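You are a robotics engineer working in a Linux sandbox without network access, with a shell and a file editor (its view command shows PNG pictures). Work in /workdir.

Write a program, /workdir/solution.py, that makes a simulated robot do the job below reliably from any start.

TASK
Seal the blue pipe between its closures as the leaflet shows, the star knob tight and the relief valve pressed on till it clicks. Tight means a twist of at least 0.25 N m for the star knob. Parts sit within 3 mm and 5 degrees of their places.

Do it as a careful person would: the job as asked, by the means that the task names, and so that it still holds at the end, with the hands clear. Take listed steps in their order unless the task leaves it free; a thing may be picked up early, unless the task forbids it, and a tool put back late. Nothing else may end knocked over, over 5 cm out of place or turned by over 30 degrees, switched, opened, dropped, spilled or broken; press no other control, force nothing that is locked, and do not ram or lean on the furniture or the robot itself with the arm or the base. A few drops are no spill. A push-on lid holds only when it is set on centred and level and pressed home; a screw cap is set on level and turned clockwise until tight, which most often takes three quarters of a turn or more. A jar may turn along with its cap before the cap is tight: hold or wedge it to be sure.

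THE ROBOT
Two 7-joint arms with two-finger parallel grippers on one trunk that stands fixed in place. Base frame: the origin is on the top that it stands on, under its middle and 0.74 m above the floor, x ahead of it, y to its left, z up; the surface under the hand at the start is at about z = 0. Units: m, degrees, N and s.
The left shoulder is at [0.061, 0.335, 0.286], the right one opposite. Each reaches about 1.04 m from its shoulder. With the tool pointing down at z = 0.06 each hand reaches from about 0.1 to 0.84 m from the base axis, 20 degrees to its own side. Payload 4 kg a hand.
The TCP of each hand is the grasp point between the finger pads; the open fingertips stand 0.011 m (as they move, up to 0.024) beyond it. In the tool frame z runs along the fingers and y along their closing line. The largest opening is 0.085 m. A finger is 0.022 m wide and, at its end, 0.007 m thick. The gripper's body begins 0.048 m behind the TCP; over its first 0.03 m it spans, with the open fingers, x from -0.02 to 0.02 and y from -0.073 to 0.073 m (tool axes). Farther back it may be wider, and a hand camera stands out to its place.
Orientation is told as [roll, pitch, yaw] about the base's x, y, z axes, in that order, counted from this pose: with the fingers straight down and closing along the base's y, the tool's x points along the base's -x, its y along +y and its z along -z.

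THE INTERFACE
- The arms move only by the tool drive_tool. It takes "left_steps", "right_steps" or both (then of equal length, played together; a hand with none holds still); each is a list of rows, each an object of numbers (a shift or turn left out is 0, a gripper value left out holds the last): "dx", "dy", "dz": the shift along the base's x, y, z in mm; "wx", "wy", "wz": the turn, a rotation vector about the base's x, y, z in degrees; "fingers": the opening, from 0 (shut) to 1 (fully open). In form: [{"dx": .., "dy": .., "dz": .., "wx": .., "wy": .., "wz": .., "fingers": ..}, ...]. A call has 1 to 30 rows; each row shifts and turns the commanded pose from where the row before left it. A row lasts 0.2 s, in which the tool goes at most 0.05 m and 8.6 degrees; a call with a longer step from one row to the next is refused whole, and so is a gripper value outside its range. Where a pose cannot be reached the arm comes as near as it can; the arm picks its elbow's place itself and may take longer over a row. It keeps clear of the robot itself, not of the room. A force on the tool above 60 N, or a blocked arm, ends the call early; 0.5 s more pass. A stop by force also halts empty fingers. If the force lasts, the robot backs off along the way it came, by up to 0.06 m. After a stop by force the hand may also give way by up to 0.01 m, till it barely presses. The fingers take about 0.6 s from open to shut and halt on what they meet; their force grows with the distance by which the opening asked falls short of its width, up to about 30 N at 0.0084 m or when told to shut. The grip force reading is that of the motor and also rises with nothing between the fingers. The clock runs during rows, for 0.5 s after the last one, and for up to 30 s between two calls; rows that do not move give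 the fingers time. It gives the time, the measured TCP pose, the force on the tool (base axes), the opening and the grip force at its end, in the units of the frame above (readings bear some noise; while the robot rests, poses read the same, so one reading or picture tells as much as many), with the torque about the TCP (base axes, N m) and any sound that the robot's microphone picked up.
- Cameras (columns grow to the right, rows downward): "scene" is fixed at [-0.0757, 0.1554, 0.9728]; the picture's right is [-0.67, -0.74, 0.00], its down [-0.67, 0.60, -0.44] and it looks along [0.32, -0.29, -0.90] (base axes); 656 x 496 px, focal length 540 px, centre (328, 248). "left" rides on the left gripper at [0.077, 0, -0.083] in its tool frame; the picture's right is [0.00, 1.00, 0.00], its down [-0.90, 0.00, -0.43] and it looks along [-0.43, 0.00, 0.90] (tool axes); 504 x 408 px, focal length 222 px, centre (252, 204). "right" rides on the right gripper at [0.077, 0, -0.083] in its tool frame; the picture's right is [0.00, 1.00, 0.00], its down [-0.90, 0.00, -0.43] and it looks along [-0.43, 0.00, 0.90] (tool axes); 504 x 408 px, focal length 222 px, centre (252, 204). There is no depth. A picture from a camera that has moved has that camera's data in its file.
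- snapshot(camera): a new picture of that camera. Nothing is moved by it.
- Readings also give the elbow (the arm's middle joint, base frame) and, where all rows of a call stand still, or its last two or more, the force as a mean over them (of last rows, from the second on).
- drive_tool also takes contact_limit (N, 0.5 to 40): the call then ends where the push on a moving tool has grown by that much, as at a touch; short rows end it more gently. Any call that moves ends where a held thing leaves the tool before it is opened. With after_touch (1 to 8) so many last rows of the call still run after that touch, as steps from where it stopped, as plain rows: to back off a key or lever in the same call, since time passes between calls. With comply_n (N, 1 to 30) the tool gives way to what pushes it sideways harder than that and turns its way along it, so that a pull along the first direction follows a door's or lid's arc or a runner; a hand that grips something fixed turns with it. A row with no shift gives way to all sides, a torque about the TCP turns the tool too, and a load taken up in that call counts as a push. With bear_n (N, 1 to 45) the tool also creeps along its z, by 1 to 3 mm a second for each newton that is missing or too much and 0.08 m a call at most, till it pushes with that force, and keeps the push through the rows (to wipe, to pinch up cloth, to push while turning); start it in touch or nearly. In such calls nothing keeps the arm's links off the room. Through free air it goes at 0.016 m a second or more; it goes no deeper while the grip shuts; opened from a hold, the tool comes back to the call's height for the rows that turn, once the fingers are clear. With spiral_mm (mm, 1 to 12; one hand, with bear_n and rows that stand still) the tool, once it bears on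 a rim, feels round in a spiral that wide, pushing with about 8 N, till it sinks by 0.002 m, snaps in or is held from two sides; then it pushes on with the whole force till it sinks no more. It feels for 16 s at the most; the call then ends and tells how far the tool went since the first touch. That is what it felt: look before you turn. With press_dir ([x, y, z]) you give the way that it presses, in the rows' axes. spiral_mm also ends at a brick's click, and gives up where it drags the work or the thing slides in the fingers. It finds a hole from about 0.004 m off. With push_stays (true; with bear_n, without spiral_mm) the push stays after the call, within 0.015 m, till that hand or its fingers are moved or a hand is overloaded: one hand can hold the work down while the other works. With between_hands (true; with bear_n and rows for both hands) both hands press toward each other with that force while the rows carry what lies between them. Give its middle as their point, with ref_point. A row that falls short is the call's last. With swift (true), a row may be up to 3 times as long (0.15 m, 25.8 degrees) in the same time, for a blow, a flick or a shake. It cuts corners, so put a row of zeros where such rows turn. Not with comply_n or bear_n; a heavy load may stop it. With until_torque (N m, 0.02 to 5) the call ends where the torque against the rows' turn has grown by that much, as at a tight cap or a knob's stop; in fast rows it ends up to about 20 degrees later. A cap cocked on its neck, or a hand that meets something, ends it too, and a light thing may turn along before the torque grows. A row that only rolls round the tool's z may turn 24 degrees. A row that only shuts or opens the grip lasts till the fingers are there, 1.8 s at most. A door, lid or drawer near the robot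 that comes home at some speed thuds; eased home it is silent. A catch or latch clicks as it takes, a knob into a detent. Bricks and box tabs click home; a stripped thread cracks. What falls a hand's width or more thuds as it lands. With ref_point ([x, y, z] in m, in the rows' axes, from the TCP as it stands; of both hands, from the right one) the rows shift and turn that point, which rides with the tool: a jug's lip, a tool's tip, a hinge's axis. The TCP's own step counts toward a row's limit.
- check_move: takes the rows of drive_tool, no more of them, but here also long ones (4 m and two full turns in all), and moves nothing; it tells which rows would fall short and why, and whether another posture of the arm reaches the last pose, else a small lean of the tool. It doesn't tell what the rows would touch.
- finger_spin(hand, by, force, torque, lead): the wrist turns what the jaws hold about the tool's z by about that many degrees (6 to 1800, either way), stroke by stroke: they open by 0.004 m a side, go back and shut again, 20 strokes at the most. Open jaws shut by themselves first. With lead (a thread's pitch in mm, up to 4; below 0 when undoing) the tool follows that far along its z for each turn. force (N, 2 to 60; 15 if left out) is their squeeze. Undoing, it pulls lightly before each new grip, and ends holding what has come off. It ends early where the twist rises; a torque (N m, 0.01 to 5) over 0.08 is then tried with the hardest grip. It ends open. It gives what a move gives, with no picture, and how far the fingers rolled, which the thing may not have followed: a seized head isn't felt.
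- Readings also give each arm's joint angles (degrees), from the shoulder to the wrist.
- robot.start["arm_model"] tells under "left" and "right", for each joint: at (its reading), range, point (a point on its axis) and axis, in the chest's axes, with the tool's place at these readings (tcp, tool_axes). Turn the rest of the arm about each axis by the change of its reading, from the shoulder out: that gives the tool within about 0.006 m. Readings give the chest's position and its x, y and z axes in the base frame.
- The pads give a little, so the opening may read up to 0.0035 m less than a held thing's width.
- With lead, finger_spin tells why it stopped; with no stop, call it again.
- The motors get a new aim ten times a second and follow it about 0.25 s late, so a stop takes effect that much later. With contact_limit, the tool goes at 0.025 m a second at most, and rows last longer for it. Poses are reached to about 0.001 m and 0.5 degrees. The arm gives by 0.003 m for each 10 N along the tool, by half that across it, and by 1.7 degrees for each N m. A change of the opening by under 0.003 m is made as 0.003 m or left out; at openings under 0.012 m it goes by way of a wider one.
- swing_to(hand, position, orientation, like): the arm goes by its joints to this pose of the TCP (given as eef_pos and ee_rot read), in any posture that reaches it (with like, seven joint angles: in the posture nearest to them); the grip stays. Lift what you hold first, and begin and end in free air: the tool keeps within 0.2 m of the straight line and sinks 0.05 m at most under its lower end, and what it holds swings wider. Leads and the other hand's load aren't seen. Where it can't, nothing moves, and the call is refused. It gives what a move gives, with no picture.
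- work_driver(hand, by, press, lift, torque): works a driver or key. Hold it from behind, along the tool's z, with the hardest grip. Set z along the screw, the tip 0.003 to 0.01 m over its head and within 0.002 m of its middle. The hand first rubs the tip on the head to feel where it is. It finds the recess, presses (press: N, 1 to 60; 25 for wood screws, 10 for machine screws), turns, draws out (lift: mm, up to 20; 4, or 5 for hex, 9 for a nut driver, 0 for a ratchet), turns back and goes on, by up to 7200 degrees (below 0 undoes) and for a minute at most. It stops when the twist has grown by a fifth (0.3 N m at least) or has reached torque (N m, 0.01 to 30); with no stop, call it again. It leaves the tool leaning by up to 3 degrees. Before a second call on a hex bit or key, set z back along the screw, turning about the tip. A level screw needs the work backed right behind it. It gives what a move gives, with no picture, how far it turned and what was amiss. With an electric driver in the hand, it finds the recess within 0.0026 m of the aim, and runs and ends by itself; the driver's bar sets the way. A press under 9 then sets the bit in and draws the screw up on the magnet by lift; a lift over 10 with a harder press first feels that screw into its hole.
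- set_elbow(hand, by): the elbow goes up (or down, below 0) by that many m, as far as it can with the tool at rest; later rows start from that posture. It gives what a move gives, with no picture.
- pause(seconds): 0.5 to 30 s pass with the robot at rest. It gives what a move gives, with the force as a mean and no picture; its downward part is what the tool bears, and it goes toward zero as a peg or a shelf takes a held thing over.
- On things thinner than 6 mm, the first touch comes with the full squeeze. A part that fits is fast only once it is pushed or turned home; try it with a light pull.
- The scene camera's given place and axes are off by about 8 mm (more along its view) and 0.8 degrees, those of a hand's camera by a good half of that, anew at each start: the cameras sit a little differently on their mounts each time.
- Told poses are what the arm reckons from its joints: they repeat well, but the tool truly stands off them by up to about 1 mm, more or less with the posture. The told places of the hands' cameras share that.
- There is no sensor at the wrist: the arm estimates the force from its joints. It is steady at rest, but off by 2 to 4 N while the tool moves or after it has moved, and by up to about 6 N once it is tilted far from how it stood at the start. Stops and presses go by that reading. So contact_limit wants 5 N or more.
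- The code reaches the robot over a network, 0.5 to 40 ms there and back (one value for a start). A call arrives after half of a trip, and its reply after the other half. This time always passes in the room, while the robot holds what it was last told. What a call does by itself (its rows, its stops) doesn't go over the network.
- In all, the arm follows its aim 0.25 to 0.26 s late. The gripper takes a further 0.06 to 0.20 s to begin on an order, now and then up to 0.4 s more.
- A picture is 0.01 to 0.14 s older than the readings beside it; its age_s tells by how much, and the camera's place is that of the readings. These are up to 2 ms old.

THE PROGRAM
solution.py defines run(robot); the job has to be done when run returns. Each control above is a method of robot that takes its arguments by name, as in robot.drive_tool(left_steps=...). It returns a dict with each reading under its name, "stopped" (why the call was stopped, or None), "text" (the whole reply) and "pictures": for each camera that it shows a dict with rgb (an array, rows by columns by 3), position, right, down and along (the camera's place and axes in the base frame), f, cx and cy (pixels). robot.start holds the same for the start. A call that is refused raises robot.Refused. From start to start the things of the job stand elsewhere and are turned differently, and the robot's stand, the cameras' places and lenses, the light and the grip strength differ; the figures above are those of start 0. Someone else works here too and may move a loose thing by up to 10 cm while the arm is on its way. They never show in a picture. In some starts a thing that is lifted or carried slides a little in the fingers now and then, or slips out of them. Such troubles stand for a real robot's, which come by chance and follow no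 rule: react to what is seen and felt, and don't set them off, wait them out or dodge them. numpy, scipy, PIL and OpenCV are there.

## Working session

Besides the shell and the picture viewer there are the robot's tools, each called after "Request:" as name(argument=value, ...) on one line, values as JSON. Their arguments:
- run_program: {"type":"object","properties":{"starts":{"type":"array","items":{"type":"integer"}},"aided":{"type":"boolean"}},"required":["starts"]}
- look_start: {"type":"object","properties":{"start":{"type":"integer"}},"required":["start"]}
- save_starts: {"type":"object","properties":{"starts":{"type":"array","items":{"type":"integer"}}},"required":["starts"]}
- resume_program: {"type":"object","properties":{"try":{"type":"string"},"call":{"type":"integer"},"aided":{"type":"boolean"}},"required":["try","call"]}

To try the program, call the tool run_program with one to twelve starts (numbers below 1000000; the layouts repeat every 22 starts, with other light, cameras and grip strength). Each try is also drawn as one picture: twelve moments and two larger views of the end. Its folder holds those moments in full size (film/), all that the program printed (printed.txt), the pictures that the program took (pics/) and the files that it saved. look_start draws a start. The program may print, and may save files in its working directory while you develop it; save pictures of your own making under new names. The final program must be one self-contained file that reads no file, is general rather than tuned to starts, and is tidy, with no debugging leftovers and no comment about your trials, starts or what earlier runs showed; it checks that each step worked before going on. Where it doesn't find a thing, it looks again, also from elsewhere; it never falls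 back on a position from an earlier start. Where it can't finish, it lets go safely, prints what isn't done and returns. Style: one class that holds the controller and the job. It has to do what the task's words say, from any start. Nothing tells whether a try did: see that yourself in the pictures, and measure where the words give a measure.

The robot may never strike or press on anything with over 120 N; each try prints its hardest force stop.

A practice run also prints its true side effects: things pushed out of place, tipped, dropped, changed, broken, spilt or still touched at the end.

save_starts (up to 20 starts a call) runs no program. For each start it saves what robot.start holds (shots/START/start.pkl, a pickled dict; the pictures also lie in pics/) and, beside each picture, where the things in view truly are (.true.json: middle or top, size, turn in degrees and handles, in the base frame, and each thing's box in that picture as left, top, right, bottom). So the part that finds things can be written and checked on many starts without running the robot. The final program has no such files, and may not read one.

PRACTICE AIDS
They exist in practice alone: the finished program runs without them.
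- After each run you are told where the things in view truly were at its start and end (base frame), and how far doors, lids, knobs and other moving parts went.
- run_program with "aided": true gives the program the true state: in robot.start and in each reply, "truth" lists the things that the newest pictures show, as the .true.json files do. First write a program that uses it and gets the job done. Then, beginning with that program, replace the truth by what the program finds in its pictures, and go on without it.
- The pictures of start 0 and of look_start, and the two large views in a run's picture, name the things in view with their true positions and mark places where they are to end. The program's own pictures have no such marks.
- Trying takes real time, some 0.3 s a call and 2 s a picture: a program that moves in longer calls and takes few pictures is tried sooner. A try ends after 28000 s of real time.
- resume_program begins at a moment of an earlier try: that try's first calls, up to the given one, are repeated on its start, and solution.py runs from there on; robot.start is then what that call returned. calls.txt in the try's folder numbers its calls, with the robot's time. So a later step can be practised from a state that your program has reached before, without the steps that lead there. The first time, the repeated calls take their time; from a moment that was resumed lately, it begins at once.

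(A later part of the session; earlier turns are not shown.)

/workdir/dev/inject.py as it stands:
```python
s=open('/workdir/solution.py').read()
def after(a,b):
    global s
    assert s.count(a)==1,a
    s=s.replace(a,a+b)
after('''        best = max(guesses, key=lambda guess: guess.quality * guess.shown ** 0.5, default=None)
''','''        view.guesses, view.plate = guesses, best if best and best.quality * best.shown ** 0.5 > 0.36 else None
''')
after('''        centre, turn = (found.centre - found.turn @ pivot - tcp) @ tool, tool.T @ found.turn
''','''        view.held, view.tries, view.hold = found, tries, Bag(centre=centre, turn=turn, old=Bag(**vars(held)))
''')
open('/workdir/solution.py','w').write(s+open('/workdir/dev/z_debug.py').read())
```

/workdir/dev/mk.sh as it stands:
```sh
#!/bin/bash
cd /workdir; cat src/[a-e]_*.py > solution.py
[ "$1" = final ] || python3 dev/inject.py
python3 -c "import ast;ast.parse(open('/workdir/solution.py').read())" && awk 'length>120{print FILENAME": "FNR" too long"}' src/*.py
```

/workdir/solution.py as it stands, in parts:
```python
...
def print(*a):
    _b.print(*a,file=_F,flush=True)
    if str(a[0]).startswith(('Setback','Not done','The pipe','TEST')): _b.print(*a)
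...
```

```bash
cd /workdir; grep -c REFUSED runs/061_*/debug.txt; grep -h REFUSED runs/061_*/debug.txt; for n in 124 127 129; do echo == $n; grep -v "^         \|joints" runs/061_start$n/debug.txt | grep -B8 -m1 "Setback" | cut -c1-260; done; echo == 128; grep "LOOK\|STEP\|Setback\|stopped" runs/061_start128/debug.txt | grep -v noplate | cut -c1-170 | awk 'NR<200'
```

```text
runs/061_start122/debug.txt:0
runs/061_start123/debug.txt:0
runs/061_start124/debug.txt:0
runs/061_start125/debug.txt:0
runs/061_start126/debug.txt:0
runs/061_start127/debug.txt:0
runs/061_start128/debug.txt:0
runs/061_start129/debug.txt:0
runs/061_start130/debug.txt:1
runs/061_start131/debug.txt:2
runs/061_start132/debug.txt:0
runs/061_start135/debug.txt:0
REFUSED left [299.2 -86.4 476.3] span 0.73 gap goal 159 now 112
REFUSED left [ 376.1 -205.   469. ] span 1.61 gap goal 130 now 108
REFUSED left [ 376.1 -205.   469. ] span 0.76 gap goal 130 now 100
== 124
STEP top closure 201.2
  PLAN top closure [  74.4 -230.8   10. ] left cost 1.94 pick 0.78 drop 0.20 tilt 30 slant 30 [ 64.9  49.9 -33.8 114.4 117.5  23.6  75.1]
    204.0 r swing_to dev7 -> [ 362.1 -248.1  369.3] [0.0, -0.1, -118.4] F [0.9, 1.1, -1.9] w 32.9 0.1 
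    204.9 l drive 1x{'fingers': 1.0}  -> [190.3 -24.9 257.1] [0.1, -15.0, 134.9] F [1.4, 0.9, -0.1] w 84.7 0.0 
    208.6 l swing_to dev1 -> [185.2 -86.5 246. ] [0.1, 0.1, 67.7] F [0.0, 1.0, -0.3] w 84.7 0.0 
    212.1 l swing_to dev1 -> [ 156.  -154.3  255.9] [-13.6, -5.5, -1.1] F [1.4, -0.6, 0.5] w 84.7 0.1 
    216.3 l swing_to dev1 -> [  74.6 -227.3  263. ] [-0.1, -29.9, -89.7] F [0.7, -2.2, 1.5] w 84.7 0.0 
   LOOK 38 left 0.7s noplate [(0.0, 0.0)]
Setback: something is in the way of the left hand
== 127
    266.4 r drive 1x{'fingers': 0.61}  -> [198.4 184.  174.5] [0.1, -14.8, 120.2] F [1.2, 0.8, -0.2] w 51.9 0.0 
   LOOK 41 right 1.2s plate q0.71 s0.76 u1.8 [181.1 196.6] yaw143.2
      SEAT upper seal foot 139.5 (rest 140.0, home 140.0) q0.67 s0.55 [-0.4  0.3] tilt 0 
    269.1 r drive 5x{'dz': 16.45}  -> [198.2 183.3 257. ] [0.0, -14.9, 120.1] F [0.6, 1.0, -2.0] w 51.9 0.0 
STEP top closure 269.1
  PLAN top closure [ -12.3 -113.3   10. ] left cost 1.67 pick 0.39 drop 0.34 tilt 15 slant 15 [100.   49.2   0.   88.9   1.5  56.8   4. ]
    273.1 r swing_to dev0 -> [215.1 -59.3 370.2] [-0.1, -0.4, 118.1] F [2.3, -0.2, -1.6] w 51.9 0.1 
    274.2 l drive 1x{'fingers': 1.0}  -> [331.7 485.3 370. ] [-0.4, 0.0, -106.4] F [-1.2, -2.3, -2.8] w 85.3 0.1 
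Setback: there is no free way for the left arm
== 129
   LOOK 2 left 0.9s plate q0.83 s0.99 u2.7 [255.6 310.7] yaw126.9
     21.5 l drive 4x{'dx': 0.03, 'dy': 0.07, 'dz': -23.76, 'wx': 0.02, 'wy': 0.02, 'wz': -0.04}  -> [101.  432.6 172.1] [-0.1, -45.1, -74.9] F [-1.3, -0.5, 2.0] w 85.3 0.0 
   LOOK 3 left 1.2s plate q0.84 s0.84 u3.9 [256.4 309. ] yaw126.8
     23.9 l drive 1x{'fingers': 0.58}  -> [101.  432.7 172.5] [-0.1, -44.8, -74.9] F [-1.0, -0.5, 1.9] w 49.3 0.0 
     25.0 l drive 3x{'dx': 0.26, 'dy': -0.27, 'dz': -26.61, 'wx': -0.06, 'wy': -0.04, 'wz': -0.01}  -> [102.7 432.1  93.1] [-0.1, -45.2, -75.0] F [-0.9, 0.2, 1.7] w 49.3 0.0 
   LOOK 4 left 1.0s plate q0.77 s0.72 u7.9 [257.2 308.4] yaw126.8
     28.9 l drive 3x{'dx': -0.18, 'dy': -0.17, 'dz': -20.15, 'wx': 0.07, 'wy': -0.01, 'wz': 0.02} {'contact_limit': 12} -> [101.2 431.5  31.9] [-0.1, -45.1, -75.0] F [-0.5, 0.6, 2.5] w 49.3 0.1 
   LOOK 5 left 0.5s noplate [(0.47, 0.37)]
Setback: the seal is not to be seen
== 128
   LOOK 0 scene 1.3s plate q0.68 s1.00 u56.6 [ 337.5 -358.3] yaw-26.3
   LOOK 1 right 0.9s plate q0.82 s0.98 u1.8 [ 352.3 -375.5] yaw-26.4
STEP lower seal 6.7
   LOOK 2 right 0.7s plate q0.77 s0.47 u3.8 [ 351.8 -375.5] yaw-26.8
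   LOOK 3 right 0.9s plate q0.80 s0.28 u6.4 [ 352.4 -375.5] yaw-26.7
   LOOK 6 right 0.4s plate q0.77 s0.45 u4.1 [ 351.8 -375.5] yaw-26.7 | HELD q[0.88, 0.89, 0.66, 0.24, 0.91, 0.92, 0.62] s0.82 d[ 0.1 -0.1  0.1] r[ 0.1  0.1 -0.1] now
   LOOK 7 right 0.5s plate q0.79 s0.53 u2.7 [ 352.5 -375.3] yaw-26.8 | HELD q[0.88, 0.9, 0.9, 0.08, 0.89, 0.31, 0.56] s0.82 d[ 0.1 -0.1  0.1] r[ 0.1  0.1 -0.1] now
   LOOK 8 right 0.4s plate q0.77 s0.53 u2.5 [ 351.8 -375.2] yaw-26.7 | HELD q[0.9, 0.91, 0.91, 0.08, 0.91, 0.18, 0.61] s0.82 d[ 0.1 -0.1  0.1] r[ 0.1  0.1 -0.1] now
   LOOK 9 right 0.4s plate q0.55 s0.69 u1.8 [ 352.5 -375.2] yaw-26.4 | HELD q[0.88, 0.88, 0.72, 0.13, 0.87, 0.88, 0.59] s0.84 d[-0.  -0.2 -0. ] r[ 0.1  0.1 -0.1] now
     49.0 r drive 8x{'dx': 0.04, 'dy': -0.01, 'dz': -4.6, 'wx': 0.05, 'wy': -0.03} {'contact_limit': 10} -> [ 334.8 -373.8   53.9] [-0.2, -37.9, 104.9] F [-0.3, 0.6, 2.1]
     56.6 r drive 2x{} {'bear_n': 10, 'spiral_mm': 3, 'press_dir': [0, 0, -1]} -> [ 334.3 -374.8   53.5] [-0.7, -39.1, 106.8] F [-0.6, 0.3, 3.1] w 30.8 18.2 ['the right t
   LOOK 10 right 0.4s plate q0.52 s0.70 u2.5 [ 352.5 -375.1] yaw-26.3
STEP filler core 60.7
   LOOK 11 left 0.9s plate q0.71 s0.38 u5.9 [ 354.2 -374.9] yaw-26.7
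   LOOK 12 left 0.6s plate q0.77 s0.27 u7.7 [ 354.3 -374.5] yaw-26.4
   LOOK 15 left 0.4s plate q0.73 s0.37 u6.1 [ 353.  -373.9] yaw-26.6 | HELD q[0.58, 0.57, 0.52, 0.52, 0.58, 0.42, 0.58] s0.87 d[0.  0.6 0. ] r[-0.5  0.   0.3] now
     95.8 l swing_to dev20 -> [ 242.5 -297.   365.9] [-0.6, -29.7, -123.9] F [0.5, -2.6, 0.2] w 0.0 24.5 ['heard: thud', 'stopped (left hand): the held thing left the too
Setback: the filler core slipped out of the hand
   LOOK 16 scene 1.0s plate q0.70 s0.91 u62.1 [ 337.5 -358.3] yaw-26.2
STEP filler core 98.0
   LOOK 17 left 0.9s plate q0.77 s0.99 u2.6 [ 354.2 -375.2] yaw-26.4
   LOOK 18 scene 1.0s plate q0.70 s0.91 u62.1 [ 337.5 -358.3] yaw-26.3
   LOOK 24 left 0.6s plate q0.84 s0.90 u2.1 [ 352.9 -375.4] yaw-26.3 | HELD q[0.83, 0.94, 0.93, 0.85, 0.93, 0.95, 0.09] s0.61 d[0.2 0.1 1.5] r[ 0.  -1.4  0. ] ADOPT now
   LOOK 26 left 0.7s plate q0.84 s0.92 u2.0 [ 353.4 -376. ] yaw-26.4
   LOOK 27 left 0.8s plate q0.77 s0.78 u2.1 [ 352.5 -376.6] yaw-26.4
   LOOK 28 left 0.2s plate q0.54 s0.64 u2.3 [ 352.5 -377.6] yaw-26.5
   LOOK 30 left 0.6s plate q0.82 s0.99 u1.9 [ 353.5 -377.2] yaw-26.5 | HELD q[0.84, 0.86, 0.85, 0.79, 0.86, 0.76, 0.96] s0.84 d[-0.2  0.4  0.3] r[-0.  -0.2  0. ] now
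   LOOK 33 left 0.9s plate q0.63 s0.41 u3.5 [ 352.5 -375.9] yaw-26.3 | HELD q[0.75, 0.77, 0.77, 0.55, 0.78, 0.7, 0.78] s0.82 d[ 0.3  0.2 -0. ] r[-0.1  0.2  0.2] now
    211.5 l drive 8x{'dz': -4.74} {'contact_limit': 10} -> [ 324.  -350.7  131.3] [-0.1, -55.5, -59.8] F [-0.6, 2.7, 4.4] w 20.4 31.3 ["stopped in row 8 (left hand): the 
   LOOK 34 left 0.6s plate q0.69 s0.74 u2.1 [ 353.2 -376.7] yaw-26.4
STEP pipe 216.2
   LOOK 35 right 0.6s plate q0.87 s0.40 u7.4 [ 351.8 -374.8] yaw-26.1
   LOOK 39 right 0.8s plate q0.79 s0.48 u6.1 [ 351.7 -375.8] yaw-26.3 | HELD q[0.81, 0.79, 0.7, 0.68, 0.81, 0.78, 0.8] s0.85 d[-0.2 -0.4  0. ] r[ 0.6 -0.2 -0.2] now
   LOOK 40 right 0.4s plate q0.75 s0.90 u2.1 [ 352.2 -376.1] yaw-26.5 | HELD q[0.66, 0.83, 0.83, 0.67, 0.82, 0.72, 0.82] s0.85 d[-0.4 -0.1  5.1] r[ 0.1 -1.6 -0. ] ADOPT n
   LOOK 41 right 0.5s plate q0.77 s0.78 u2.2 [ 352.1 -375.8] yaw-26.6 | HELD q[0.87, 0.87, 0.87, 0.65, 0.87, 0.84, 0.87] s0.85 d[-0.  0.  0.] r[ 0. -0. -0.] now
   LOOK 42 right 0.2s plate q0.79 s0.62 u1.9 [ 352.2 -375.8] yaw-26.6 | HELD q[0.82, 0.82, 0.82, 0.63, 0.82, 0.73, 0.82] s0.85 d[ 0.1  0.  -0. ] r[-0.1  0.1  0. ] now
    265.3 r drive 8x{'dx': -0.01, 'dy': -0.02, 'dz': -4.58, 'wx': 0.03, 'wy': -0.04} {'contact_limit': 10} -> [ 334.4 -368.8  157.4] [0.4, -13.3, 119.7] F [1.4, -0.2, 1.5
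   LOOK 43 right 0.5s plate q0.78 s0.90 u1.3 [ 351.9 -375.5] yaw-26.5
STEP upper seal 268.5
   LOOK 44 right 0.9s plate q0.69 s0.90 u2.4 [ 352.1 -375.5] yaw-26.4
   LOOK 45 right 0.5s plate q0.68 s0.52 u3.9 [ 353.  -375.5] yaw-26.4
   LOOK 48 right 0.9s plate q0.73 s0.87 u2.5 [ 352.5 -375.9] yaw-26.5 | HELD q[0.83, 0.83, 0.82, 0.12, 0.83, 0.82, 0.84] s0.81 d[ 0.  0. -0.] r[ 0.2 -0.   0. ] now
   LOOK 49 right 0.5s plate q0.81 s0.92 u1.7 [ 352.  -375.3] yaw-26.5 | HELD q[0.88, 0.88, 0.87, 0.11, 0.88, 0.87, 0.88] s0.81 d[-0.  0. -0.] r[ 0.2 -0.   0. ] now
   LOOK 50 right 0.6s plate q0.78 s0.82 u1.7 [ 352.3 -375.5] yaw-26.4 | HELD q[0.86, 0.86, 0.86, 0.12, 0.86, 0.86, 0.86] s0.81 d[ 0.  0. -0.] r[ 0.2 -0.1  0. ] now
   LOOK 51 right 0.4s plate q0.79 s0.73 u1.8 [ 352.3 -375.3] yaw-26.4 | HELD q[0.65, 0.65, 0.65, 0.18, 0.65, 0.26, 0.66] s0.83 d[-0.1  0.  -0.1] r[-0. -0. -0.] now
    302.4 r drive 8x{'dx': 0.02, 'dz': -4.6, 'wx': 0.03, 'wy': 0.02} {'contact_limit': 10} -> [ 333.3 -366.   171.2] [-0.2, 0.3, 75.0] F [0.1, -1.1, 1.7] w 39.2 19.5 ["st
   LOOK 52 right 0.4s plate q0.77 s0.93 u1.3 [ 352.3 -375.3] yaw-26.4
STEP top closure 305.2
   LOOK 53 right 0.6s plate q0.73 s0.77 u3.1 [ 351.8 -377.1] yaw-26.5
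   LOOK 54 right 0.3s plate q0.67 s0.61 u4.1 [ 352.2 -375. ] yaw-26.4
   LOOK 57 right 0.3s plate q0.82 s0.39 u6.3 [ 351.8 -376. ] yaw-27.1 | HELD q[0.71, 0.72, 0.72, 0.71, 0.72, 0.71, 0.71] s0.75 d[0.1 0.  0.1] r[-0.  0.  0.] now
   LOOK 58 right 0.6s plate q0.77 s0.86 u1.8 [ 352.3 -375.4] yaw-26.4 | HELD q[0.64, 0.64, 0.65, 0.65, 0.64, 0.65, 0.64] s0.75 d[ 0.1 -0.   0.1] r[0. 0. 0.] now
   LOOK 59 right 0.4s plate q0.80 s0.78 u1.8 [ 352.4 -375.4] yaw-26.4 | HELD q[0.57, 0.58, 0.57, 0.57, 0.58, 0.59, 0.57] s0.76 d[ 0.2 -0.   0.1] r[ 0. -0.  0.] now
   LOOK 60 right 0.4s plate q0.80 s0.76 u1.8 [ 352.5 -375.3] yaw-26.4 | HELD q[0.57, 0.6, 0.59, 0.59, 0.6, 0.6, 0.6] s0.76 d[ 0.2 -0.   0.2] r[ 0.1 -0.   0. ] now
    331.9 r drive 8x{'dz': -4.5} {'contact_limit': 10} -> [ 332.6 -365.3  177. ] [-0.2, 0.2, 75.2] F [0.1, 0.3, 1.3] w 51.2 31.8 ["stopped in row 7 (right hand): the forc
   LOOK 61 right 0.5s plate q0.78 s0.91 u1.4 [ 352.2 -375.4] yaw-26.4
STEP star knob 334.8
   LOOK 62 right 0.5s plate q0.75 s0.89 u2.6 [ 351.6 -375.1] yaw-26.5
   LOOK 63 right 0.5s plate q0.74 s0.79 u2.9 [ 351.9 -374.8] yaw-26.5
   LOOK 64 right 0.4s plate q0.77 s0.61 u4.4 [ 350.8 -373.8] yaw-26.7
   LOOK 66 right 0.2s plate q0.81 s0.37 u6.4 [ 351.7 -374.9] yaw-26.7 | HELD q[0.41, 0.81, 0.81, 0.8, 0.81, 0.79, 0.79] s0.83 d[ 0.1 -0.   3.7] r[-0.1 -0.1 -0. ] ADOPT no
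   LOOK 67 right 0.2s plate q0.84 s0.78 u2.0 [ 351.5 -375. ] yaw-26.3 | HELD q[0.82, 0.82, 0.82, 0.25, 0.82, 0.59, 0.83] s0.83 d[-0.1  0.1 -0. ] r[-0.2 -0.  -0. ] now
   LOOK 68 right 0.2s plate q0.81 s0.74 u1.9 [ 352.  -375.2] yaw-26.4 | HELD q[0.81, 0.81, 0.82, 0.22, 0.82, 0.65, 0.81] s0.83 d[-0.1  0.1 -0.1] r[-0.1 -0.  -0. ] now
    361.5 r drive 7x{'dx': 0.02, 'dy': -0.04, 'dz': -4.53, 'wx': -0.01, 'wy': 0.02} {'contact_limit': 6} -> [ 332.9 -366.   216.2] [-0.1, 0.2, 165.0] F [1.1, -0.2, 2.1] w
   LOOK 69 right 0.0s plate q0.73 s0.81 u1.7 [ 351.7 -375.2] yaw-26.4
   LOOK 70 right 0.0s plate q0.73 s0.81 u1.7 [ 351.5 -375.2] yaw-26.4
   LOOK 71 right 0.0s plate q0.75 s0.80 u1.8 [ 351.6 -375.2] yaw-26.5
    567.5 r finger_spin -> [ 329.2 -364.6  200.1] [-0.5, -0.3, -177.5] F [0.2, 1.1, 0.3] w 52.4 0.1 ['fingers rolled: 37.0', 'strokes: 2', 'stopped: the twist at the wris
    581.0 r finger_spin -> [ 329.7 -364.8  199.8] [-0.2, -0.3, 154.0] F [1.3, 0.1, 0.6] w 54.0 0.0 ['fingers rolled: 28.0', 'strokes: 2', 'stopped: the twist at the wrist
   LOOK 72 right 0.1s plate q0.68 s0.80 u1.6 [ 349.9 -374.5] yaw-26.5
STEP relief valve 582.2
   LOOK 78 right 0.1s plate q0.86 s0.88 u2.0 [ 349.3 -374. ] yaw-26.5 | HELD q[0.51, 0.52, 0.52, 0.16, 0.53, 0.53, 0.13] s0.76 d[-0.1  0.1 -0.1] r[-0.2  0.   0.1] now
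   LOOK 79 right 0.1s plate q0.65 s0.57 u2.7 [ 348.3 -373.6] yaw-26.5 | HELD q[0.56, 0.57, 0.57, 0.15, 0.58, 0.58, 0.58] s0.76 d[-0.1  0.2 -0.1] r[-0.1 -0.   0. ] now
    623.8 r drive 7x{'dx': 0.04, 'dy': 0.01, 'dz': -4.36} {'contact_limit': 10} -> [ 403.3 -401.4   85.2] [-0.1, -14.6, 150.0] F [3.3, 0.2, 0.9] w 22.0 31.6 ["stopped in 
   LOOK 81 right 0.0s plate q0.64 s0.81 u1.8 [ 348.8 -374. ] yaw-26.5
```

```bash
cd /workdir; for n in 128 126 122 131; do echo == $n; grep -B1 "finger_spin" runs/061_start$n/debug.txt | grep -v "^--" | cut -c1-330; done; echo; grep -v "^         \|joints" runs/061_start127/debug.txt | grep -A25 -m1 "no free way" | cut -c1-220
```

```text
== 128
      joints [-74.9  18.8 -81.7 121.4  21.7  58.3 -33.4]
    428.3 r finger_spin -> [ 329.5 -364.8  206.6] [-0.6, -0.5, 164.5] F [0.6, 1.3, -0.4] w 54.8 0.1 ['fingers rolled: 720.0', 'strokes: 6']
    490.8 r finger_spin -> [ 329.5 -364.6  203.5] [-0.4, -0.6, 164.3] F [-0.4, 0.8, 0.0] w 53.2 0.1 ['fingers rolled: 720.0', 'strokes: 6']
    553.2 r finger_spin -> [ 329.3 -364.6  200.1] [-0.3, -0.7, 164.7] F [0.1, 0.7, 0.6] w 53.2 0.1 ['fingers rolled: 720.0', 'strokes: 6']
    567.5 r finger_spin -> [ 329.2 -364.6  200.1] [-0.5, -0.3, -177.5] F [0.2, 1.1, 0.3] w 52.4 0.1 ['fingers rolled: 37.0', 'strokes: 2', 'stopped: the twist at the wrist rose to the torque asked for']
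    581.0 r finger_spin -> [ 329.7 -364.8  199.8] [-0.2, -0.3, 154.0] F [1.3, 0.1, 0.6] w 54.0 0.0 ['fingers rolled: 28.0', 'strokes: 2', 'stopped: the twist at the wrist rose to the torque asked for']
== 126
      SEAT star knob foot 179.5 (rest 179.0, home 172.0) q0.82 s1.00 [ 0.4 -0.1] tilt 0 
    384.1 r finger_spin -> [198.9 -63.9 209.5] [-0.9, -0.4, 164.9] F [-0.7, -0.1, -0.1] w 54.8 0.0 ['fingers rolled: 720.0', 'strokes: 5']
    444.6 r finger_spin -> [198.6 -63.5 207.5] [-1.4, -0.7, 164.8] F [0.5, -1.0, -0.3] w 54.8 0.1 ['fingers rolled: 720.0', 'strokes: 5']
    505.1 r finger_spin -> [198.2 -63.3 206. ] [-2.0, -0.8, 164.4] F [0.0, -0.4, -1.4] w 54.8 0.1 ['fingers rolled: 720.0', 'strokes: 5']
    520.3 r finger_spin -> [198.8 -64.3 205.9] [-1.9, -0.5, 176.5] F [0.4, 0.3, 1.2] w 55.5 0.1 ['fingers rolled: 41.0', 'strokes: 2', 'stopped: the twist at the wrist rose to the torque asked for']
    534.5 r finger_spin -> [198.3 -64.5 206. ] [-1.4, 0.7, -160.8] F [-0.3, 0.1, 0.6] w 54.8 0.0 ['fingers rolled: 31.0', 'strokes: 2', 'stopped: the twist at the wrist rose to the torque asked for']
== 122
      SEAT star knob foot 179.6 (rest 179.0, home 172.0) q0.84 s1.00 [ 0.3 -0.3] tilt 0 
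    331.9 l finger_spin -> [188.4  47.  209.6] [-0.2, -0.2, -14.5] F [0.2, -1.9, 0.4] w 55.0 0.1 ['fingers rolled: 720.0', 'strokes: 5']
    393.0 l finger_spin -> [189.8  47.  206.8] [-0.3, -0.5, -14.6] F [-0.3, -0.6, -0.9] w 55.0 0.1 ['fingers rolled: 720.0', 'strokes: 6']
    453.7 l finger_spin -> [189.3  47.2 204.4] [-0.7, -0.6, -15.1] F [0.8, -0.4, -0.2] w 55.0 0.1 ['fingers rolled: 720.0', 'strokes: 6']
    468.4 l finger_spin -> [188.9  47.  204.7] [-0.4, -0.8, -7.5] F [-0.6, -2.5, 0.8] w 55.0 0.2 ['fingers rolled: 42.0', 'strokes: 2', 'stopped: the twist at the wrist rose to the torque asked for']
    481.6 l finger_spin -> [189.3  46.8 204.5] [-0.1, -1.1, -36.9] F [-1.2, -1.5, 0.4] w 54.2 0.0 ['fingers rolled: 22.0', 'strokes: 2', 'stopped: the twist at the wrist rose to the torque asked for']
== 131
      SEAT star knob foot 179.3 (rest 179.0, home 172.0) q0.87 s1.00 [-0.5  0.2] tilt 0 
    538.0 r finger_spin -> [184.4  76.9 209.9] [0.3, -0.1, 105.0] F [-1.2, -0.2, -0.6] w 54.8 0.1 ['fingers rolled: 720.0', 'strokes: 5']
    599.6 r finger_spin -> [184.2  77.2 207.5] [-0.1, -0.1, 105.0] F [-1.7, 1.5, 0.8] w 54.8 0.0 ['fingers rolled: 720.0', 'strokes: 5']
    662.2 r finger_spin -> [184.3  76.7 205.6] [-0.2, -0.3, 105.8] F [-0.3, -0.7, 0.7] w 54.8 0.1 ['fingers rolled: 720.0', 'strokes: 5']
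    680.0 r finger_spin -> [184.2  76.6 205.5] [-0.2, -0.1, 79.7] F [-1.7, 1.0, 0.0] w 55.2 0.1 ['fingers rolled: 71.0', 'strokes: 2', 'stopped: the twist at the wrist rose to the torque asked for']
    701.1 r finger_spin -> [184.2  76.7 205.5] [0.3, 0.3, -102.2] F [-0.6, 0.3, 0.6] w 52.4 0.2 ['fingers rolled: 1.0', 'strokes: 2', 'stopped: the twist at the wrist rose to the torque asked for']

Setback: there is no free way for the left arm
    277.3 r drive 1x{'fingers': 0.68}  -> [215.2 -58.4 369.8] [-0.1, -0.1, 118.1] F [1.6, 1.0, -2.1] w 58.0 0.0 
   LOOK 42 scene 0.6s plate q0.68 s0.72 u31.8 [172.6 195.6] yaw141.8
STEP top closure 277.3
    281.2 r swing_to dev3 -> [160.4 -62.  360.2] [0.2, -3.0, 169.9] F [0.3, 1.6, 0.1] w 58.0 0.1 
    284.2 r swing_to dev6 -> [108.7 -73.6 349.8] [-4.2, -5.1, -138.4] F [1.2, -0.6, -1.1] w 58.0 0.1 
    287.2 r swing_to dev1 -> [ 59.9 -92.6 341. ] [-9.4, -0.7, -86.5] F [0.6, -0.4, 0.1] w 58.0 0.1 
    290.2 r swing_to dev0 -> [  16.8 -118.8  331. ] [-9.5, 8.3, -35.9] F [1.1, 0.8, 0.2] w 58.0 0.1 
    294.5 r swing_to dev5 -> [ -30.6 -126.4  300.7] [0.0, 15.1, 49.8] F [-0.6, 0.0, -1.6] w 58.0 0.1 
   LOOK 43 right 0.3s noplate [(0.0, 0.0)]
  PLAN top closure [ -13.  -113.6   10. ] left cost 1.85 pick 0.40 drop 0.45 tilt 15 slant 15 [ 82.2  54.2 -31.4  88.   28.5  62.  -18.2]
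    298.4 r swing_to dev2 -> [ 52.1 -97.1 330.4] [-11.0, 9.0, 26.2] F [0.3, 0.0, -3.5] w 58.0 0.0 
    300.7 r swing_to dev2 -> [ 79.3  10.  573. ] [19.0, -13.7, 29.9] F [0.2, -0.4, -1.7] w 58.0 0.0 
    302.4 r swing_to dev2 -> [ 58.1 -36.  776.4] [42.4, -34.2, 31.6] F [2.7, 0.9, 0.2] w 58.0 0.0 
    303.1 l drive 1x{'fingers': 1.0}  -> [331.7 485.2 370. ] [-0.4, 0.0, -106.4] F [-1.2, -2.2, -2.8] w 85.3 0.0 
    306.5 l swing_to dev1 -> [375.4 111.2 324.9] [-6.5, -7.4, 163.2] F [-1.6, 0.8, -1.0] w 85.3 0.0 
    309.9 l swing_to dev1 -> [ -13.3 -112.8  262.6] [-0.2, -15.0, 75.0] F [0.6, -1.3, -0.9] w 85.3 0.1 
   LOOK 44 left 0.4s plate q0.62 s0.71 u6.1 [183.6 197.6] yaw143.3
    311.8 l drive 4x{'dx': 0.35, 'dy': -0.16, 'dz': -23.77, 'wx': 0.01, 'wy': 0.05, 'wz': 0.01}  -> [ -11.  -114.   167.2] [0.2, -14.9, 75.0] F [-0.2, -1.0, 0.8] w 85.3 0.0 
   LOOK 45 left 0.4s plate q0.69 s0.37 u14.0 [183.2 197.4] yaw143.2
    313.1 l drive 1x{'fingers': 0.82}  -> [ -11.1 -113.9  167.5] [0.2, -14.8, 75.0] F [-0.1, -1.0, 0.9] w 70.4 0.1 
    314.2 l drive 3x{'dx': -0.32, 'dy': 0.2, 'dz': -26.66, 'wx': 0.05, 'wy': -0.08, 'wz': -0.02}  -> [ -12.3 -113.    87. ] [0.2, -15.2, 75.0] F [-1.1, -1.3, 0.8] w 70.4 0.1 
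   LOOK 46 left 0.5s noplate [(0.0, 0.0)]
    317.7 l drive 2x{'dx': 0.05, 'dy': -0.1, 'dz': -29.74, 'wx': -0.12, 'wy': -0.07, 'wz': -0.03} {'contact_limit': 12} -> [ -11.9 -113.4   28.2] [0.2, -15.1, 75.0] F [-1.6, -2.3, 0.6] w 70.4 0.1 
   LOOK 47 left 0.2s noplate [(0.0, 0.0)]
    318.6 l drive 1x{'dx': -0.07, 'dy': 0.86, 'dz': -0.68, 'wx': -0.15, 'wy': -0.16, 'wz': -0.05}  -> [ -12.6 -112.5   27.2] [-0.5, -15.0, 75.2] F [-0.9, -2.1, -0.7] w 70.4 0.1 
```

```bash
cd /workdir; grep -v "^         " runs/061_start128/debug.txt | grep -B22 -m1 "finger_spin" | cut -c1-250; for r in runs/061_*; do echo $r; grep -B3 -m1 finger_spin $r/debug.txt | grep -o "SEAT.*\|finger_spin -> [^F]*" | cut -c1-100;  grep -B12 -m1 finger_spin $r/debug.txt | grep "drive" | tail -1 | grep -o -- "-> [^F]*"; done
```

```text
   LOOK 66 right 0.2s plate q0.81 s0.37 u6.4 [ 351.7 -374.9] yaw-26.7 | HELD q[0.41, 0.81, 0.81, 0.8, 0.81, 0.79, 0.79] s0.83 d[ 0.1 -0.   3.7] r[-0.1 -0.1 -0. ] ADOPT now
    354.4 r drive 1x{'dz': 4.61}  -> [ 487.2 -485.   282.2] [0.0, 0.1, 138.8] F [1.3, 0.7, -0.6] w 36.4 31.5 
    357.3 r swing_to dev1 -> [ 333.5 -365.9  271.9] [-0.1, 0.2, 165.0] F [1.6, -0.1, 0.9] w 36.4 32.1 
   LOOK 67 right 0.2s plate q0.84 s0.78 u2.0 [ 351.5 -375. ] yaw-26.3 | HELD q[0.82, 0.82, 0.82, 0.25, 0.82, 0.59, 0.83] s0.83 d[-0.1  0.1 -0. ] r[-0.2 -0.  -0. ] now
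      joints [-89.4  17.2 -97.4 113.8  18.2  69.2 -30. ]
    359.6 r drive 8x{'dx': -0.04, 'dy': 0.01, 'dz': -4.53, 'wy': 0.01} {'contact_limit': 8} -> [ 332.8 -365.4  235.4] [-0.2, 0.2, 165.0] F [0.2, -1.2, 0.1] w 36.4 31.3 
      foot 198.7 (rest 179.0)
   LOOK 68 right 0.2s plate q0.81 s0.74 u1.9 [ 352.  -375.2] yaw-26.4 | HELD q[0.81, 0.81, 0.82, 0.22, 0.82, 0.65, 0.81] s0.83 d[-0.1  0.1 -0.1] r[-0.1 -0.  -0. ] now
      joints [-81.9  17.7 -89.  118.8  20.   62.1 -31.6]
    361.5 r drive 7x{'dx': 0.02, 'dy': -0.04, 'dz': -4.53, 'wx': -0.01, 'wy': 0.02} {'contact_limit': 6} -> [ 332.9 -366.   216.2] [-0.1, 0.2, 165.0] F [1.1, -0.2, 2.1] w 36.4 31.7 ["stopped in row 6 (right hand): the force on the tool changed by as 
      foot 179.5 (rest 179.0)
    362.4 r drive 1x{'fingers': 0.56}  -> [ 332.9 -366.   216.2] [-0.1, 0.2, 165.0] F [0.9, 0.4, 1.3] w 48.4 0.1 
   LOOK 69 right 0.0s plate q0.73 s0.81 u1.7 [ 351.7 -375.2] yaw-26.4
      SEAT star knob foot 179.1 (rest 179.0, home 172.0) q0.85 s1.00 [-0.1 -0.3] tilt 0 
    363.4 r drive 1x{'fingers': 0.64}  -> [ 332.9 -366.   216.2] [-0.1, 0.2, 165.0] F [0.9, 0.4, 1.2] w 54.5 0.1 
   LOOK 70 right 0.0s plate q0.73 s0.81 u1.7 [ 351.5 -375.2] yaw-26.4
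      SEAT star knob foot 179.0 (rest 179.0, home 172.0) q0.84 s1.00 [-0.  -0.3] tilt 0 
    365.2 r drive 6x{'dx': -0.18, 'dy': 0.06, 'dz': 4.25, 'wx': -0.01, 'wy': 0.04} {'contact_limit': 8} -> [ 331.8 -365.6  242.2] [0.3, 0.0, 165.0] F [0.0, -1.0, -0.8] w 54.5 0.1 
   LOOK 71 right 0.0s plate q0.75 s0.80 u1.8 [ 351.6 -375.2] yaw-26.5
      SEAT star knob foot 178.7 (rest 179.0, home 172.0) q0.89 s1.00 [-0.  -0.2] tilt 0 
    367.2 r drive 7x{'dx': 0.01, 'dy': -0.01, 'dz': -4.4, 'wx': 0.04, 'wy': -0.01} {'contact_limit': 8} -> [ 331.8 -365.4  211.5] [-0.1, -0.6, 165.0] F [-0.2, 0.1, 1.4] w 54.5 0.0 
      joints [-74.9  18.8 -81.7 121.4  21.7  58.3 -33.4]
    428.3 r finger_spin -> [ 329.5 -364.8  206.6] [-0.6, -0.5, 164.5] F [0.6, 1.3, -0.4] w 54.8 0.1 ['fingers rolled: 720.0', 'strokes: 6']
runs/061_start122
SEAT star knob foot 179.6 (rest 179.0, home 172.0) q0.84 s1.00 [ 0.3 -0.3] tilt 0 
finger_spin -> [188.4  47.  209.6] [-0.2, -0.2, -14.5] 
-> [188.7  46.9 212.3] [-0.3, -0.1, 165.0] 
runs/061_start123
SEAT star knob foot 180.1 (rest 179.0, home 172.0) q0.90 s1.00 [-0.5 -0.3] tilt 0 
finger_spin -> [231.7 309.7 209.8] [1.1, 0.4, 119.9] 
-> [232.  309.  212.1] [0.1, 0.0, 119.8] 
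runs/061_start124
SEAT star knob foot 179.7 (rest 179.0, home 172.0) q0.91 s1.00 [-0.3 -0.4] tilt 0 
finger_spin -> [190.3 -24.9 209.7] [-0.5, -0.3, -60.3] 
-> [189.9 -24.7 212.2] [-0.1, 0.0, 119.7] 
runs/061_start125
SEAT star knob foot 179.4 (rest 179.0, home 172.0) q0.88 s1.00 [-0.3 -0.3] tilt 0 
finger_spin -> [215.8 349.3 210.5] [0.0, 0.4, 150.0] 
-> [216.9 349.4 212. ] [-0.1, 0.0, 150.0] 
runs/061_start126
SEAT star knob foot 179.5 (rest 179.0, home 172.0) q0.82 s1.00 [ 0.4 -0.1] tilt 0 
finger_spin -> [198.9 -63.9 209.5] [-0.9, -0.4, 164.9] 
-> [198.5 -62.5 212.3] [0.0, -0.2, 165.1] 
runs/061_start127
SEAT star knob foot 179.0 (rest 179.0, home 172.0) q0.81 s1.00 [-0.2  0. ] tilt 0 
finger_spin -> [198.7 183.4 210.1] [0.8, 0.0, 179.9] 
-> [199.4 183.3 212.2] [0.0, 0.1, -179.8] 
runs/061_start128
SEAT star knob foot 178.7 (rest 179.0, home 172.0) q0.89 s1.00 [-0.  -0.2] tilt 0 
finger_spin -> [ 329.5 -364.8  206.6] [-0.6, -0.5, 164.5] 
-> [ 331.8 -365.4  211.5] [-0.1, -0.6, 165.0] 
runs/061_start129
SEAT star knob foot 179.3 (rest 179.0, home 172.0) q0.84 s1.00 [-0.2 -0.3] tilt 0 
finger_spin -> [268.5 293.5 209.7] [-0.7, 0.3, -134.9] 
-> [268.9 293.9 212.4] [0.2, 0.1, 45.0] 
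runs/061_start130
SEAT star knob foot 179.2 (rest 179.0, home 172.0) q0.84 s1.00 [0.1 0. ] tilt 0 
finger_spin -> [ 129.1 -205.   210.8] [-0.2, 0.3, 104.8] 
-> [ 129.  -205.4  211.2] [0.0, 0.0, -164.9] 
runs/061_start131
SEAT star knob foot 179.3 (rest 179.0, home 172.0) q0.87 s1.00 [-0.5  0.2] tilt 0 
finger_spin -> [184.4  76.9 209.9] [0.3, -0.1, 105.0] 
-> [184.5  76.1 211.8] [-0.1, 0.0, -75.0] 
runs/061_start132
SEAT star knob foot 179.5 (rest 179.0, home 172.0) q0.77 s1.00 [0.5 0. ] tilt 0 
finger_spin -> [259.8  -9.2 210.4] [0.4, 0.0, -165.0] 
-> [258.5 -10.2 212.1] [-0.2, 0.1, -165.2] 
runs/061_start135
SEAT star knob foot 179.6 (rest 179.0, home 172.0) q0.86 s1.00 [-0.6 -0.3] tilt 0 
finger_spin -> [ 274.5 -351.9  209.5] [-0.5, -0.9, 104.5] 
-> [ 275.8 -352.3  212.5] [0.0, -0.1, 104.9] 
```

```bash
cd /workdir; dev/mk.sh final; wc -l solution.py; grep -n -i "debug\|truth\|open(\|pickle\|trial\|earlier run\|todo\|start [0-9]" solution.py; grep -n "print(" solution.py; python3 - <<'EOF'
import ast,builtins,re
s=open('/workdir/solution.py').read(); t=ast.parse(s)
defs=[n.name for n in ast.walk(t) if isinstance(n,(ast.FunctionDef,ast.ClassDef))]
consts=[x.id for n in t.body if isinstance(n,ast.Assign) for tt in n.targets for x in ast.walk(tt) if isinstance(x,ast.Name)]
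print('unused:',[d for d in defs+consts if len(re.findall(r'\b'+d+r'\b',s))<2])
EOF
cp solution.py /tmp/solution_062.py
```

```text
1945 solution.py
1573:                    print("Setback:", setback)
1917:            print("Setback:", setback)
1938:            print("Not done:", ", ".join(step.name for step in left))
1941:            print("The pipe is sealed, the star knob is tight and the relief valve is on.")
unused: []
```

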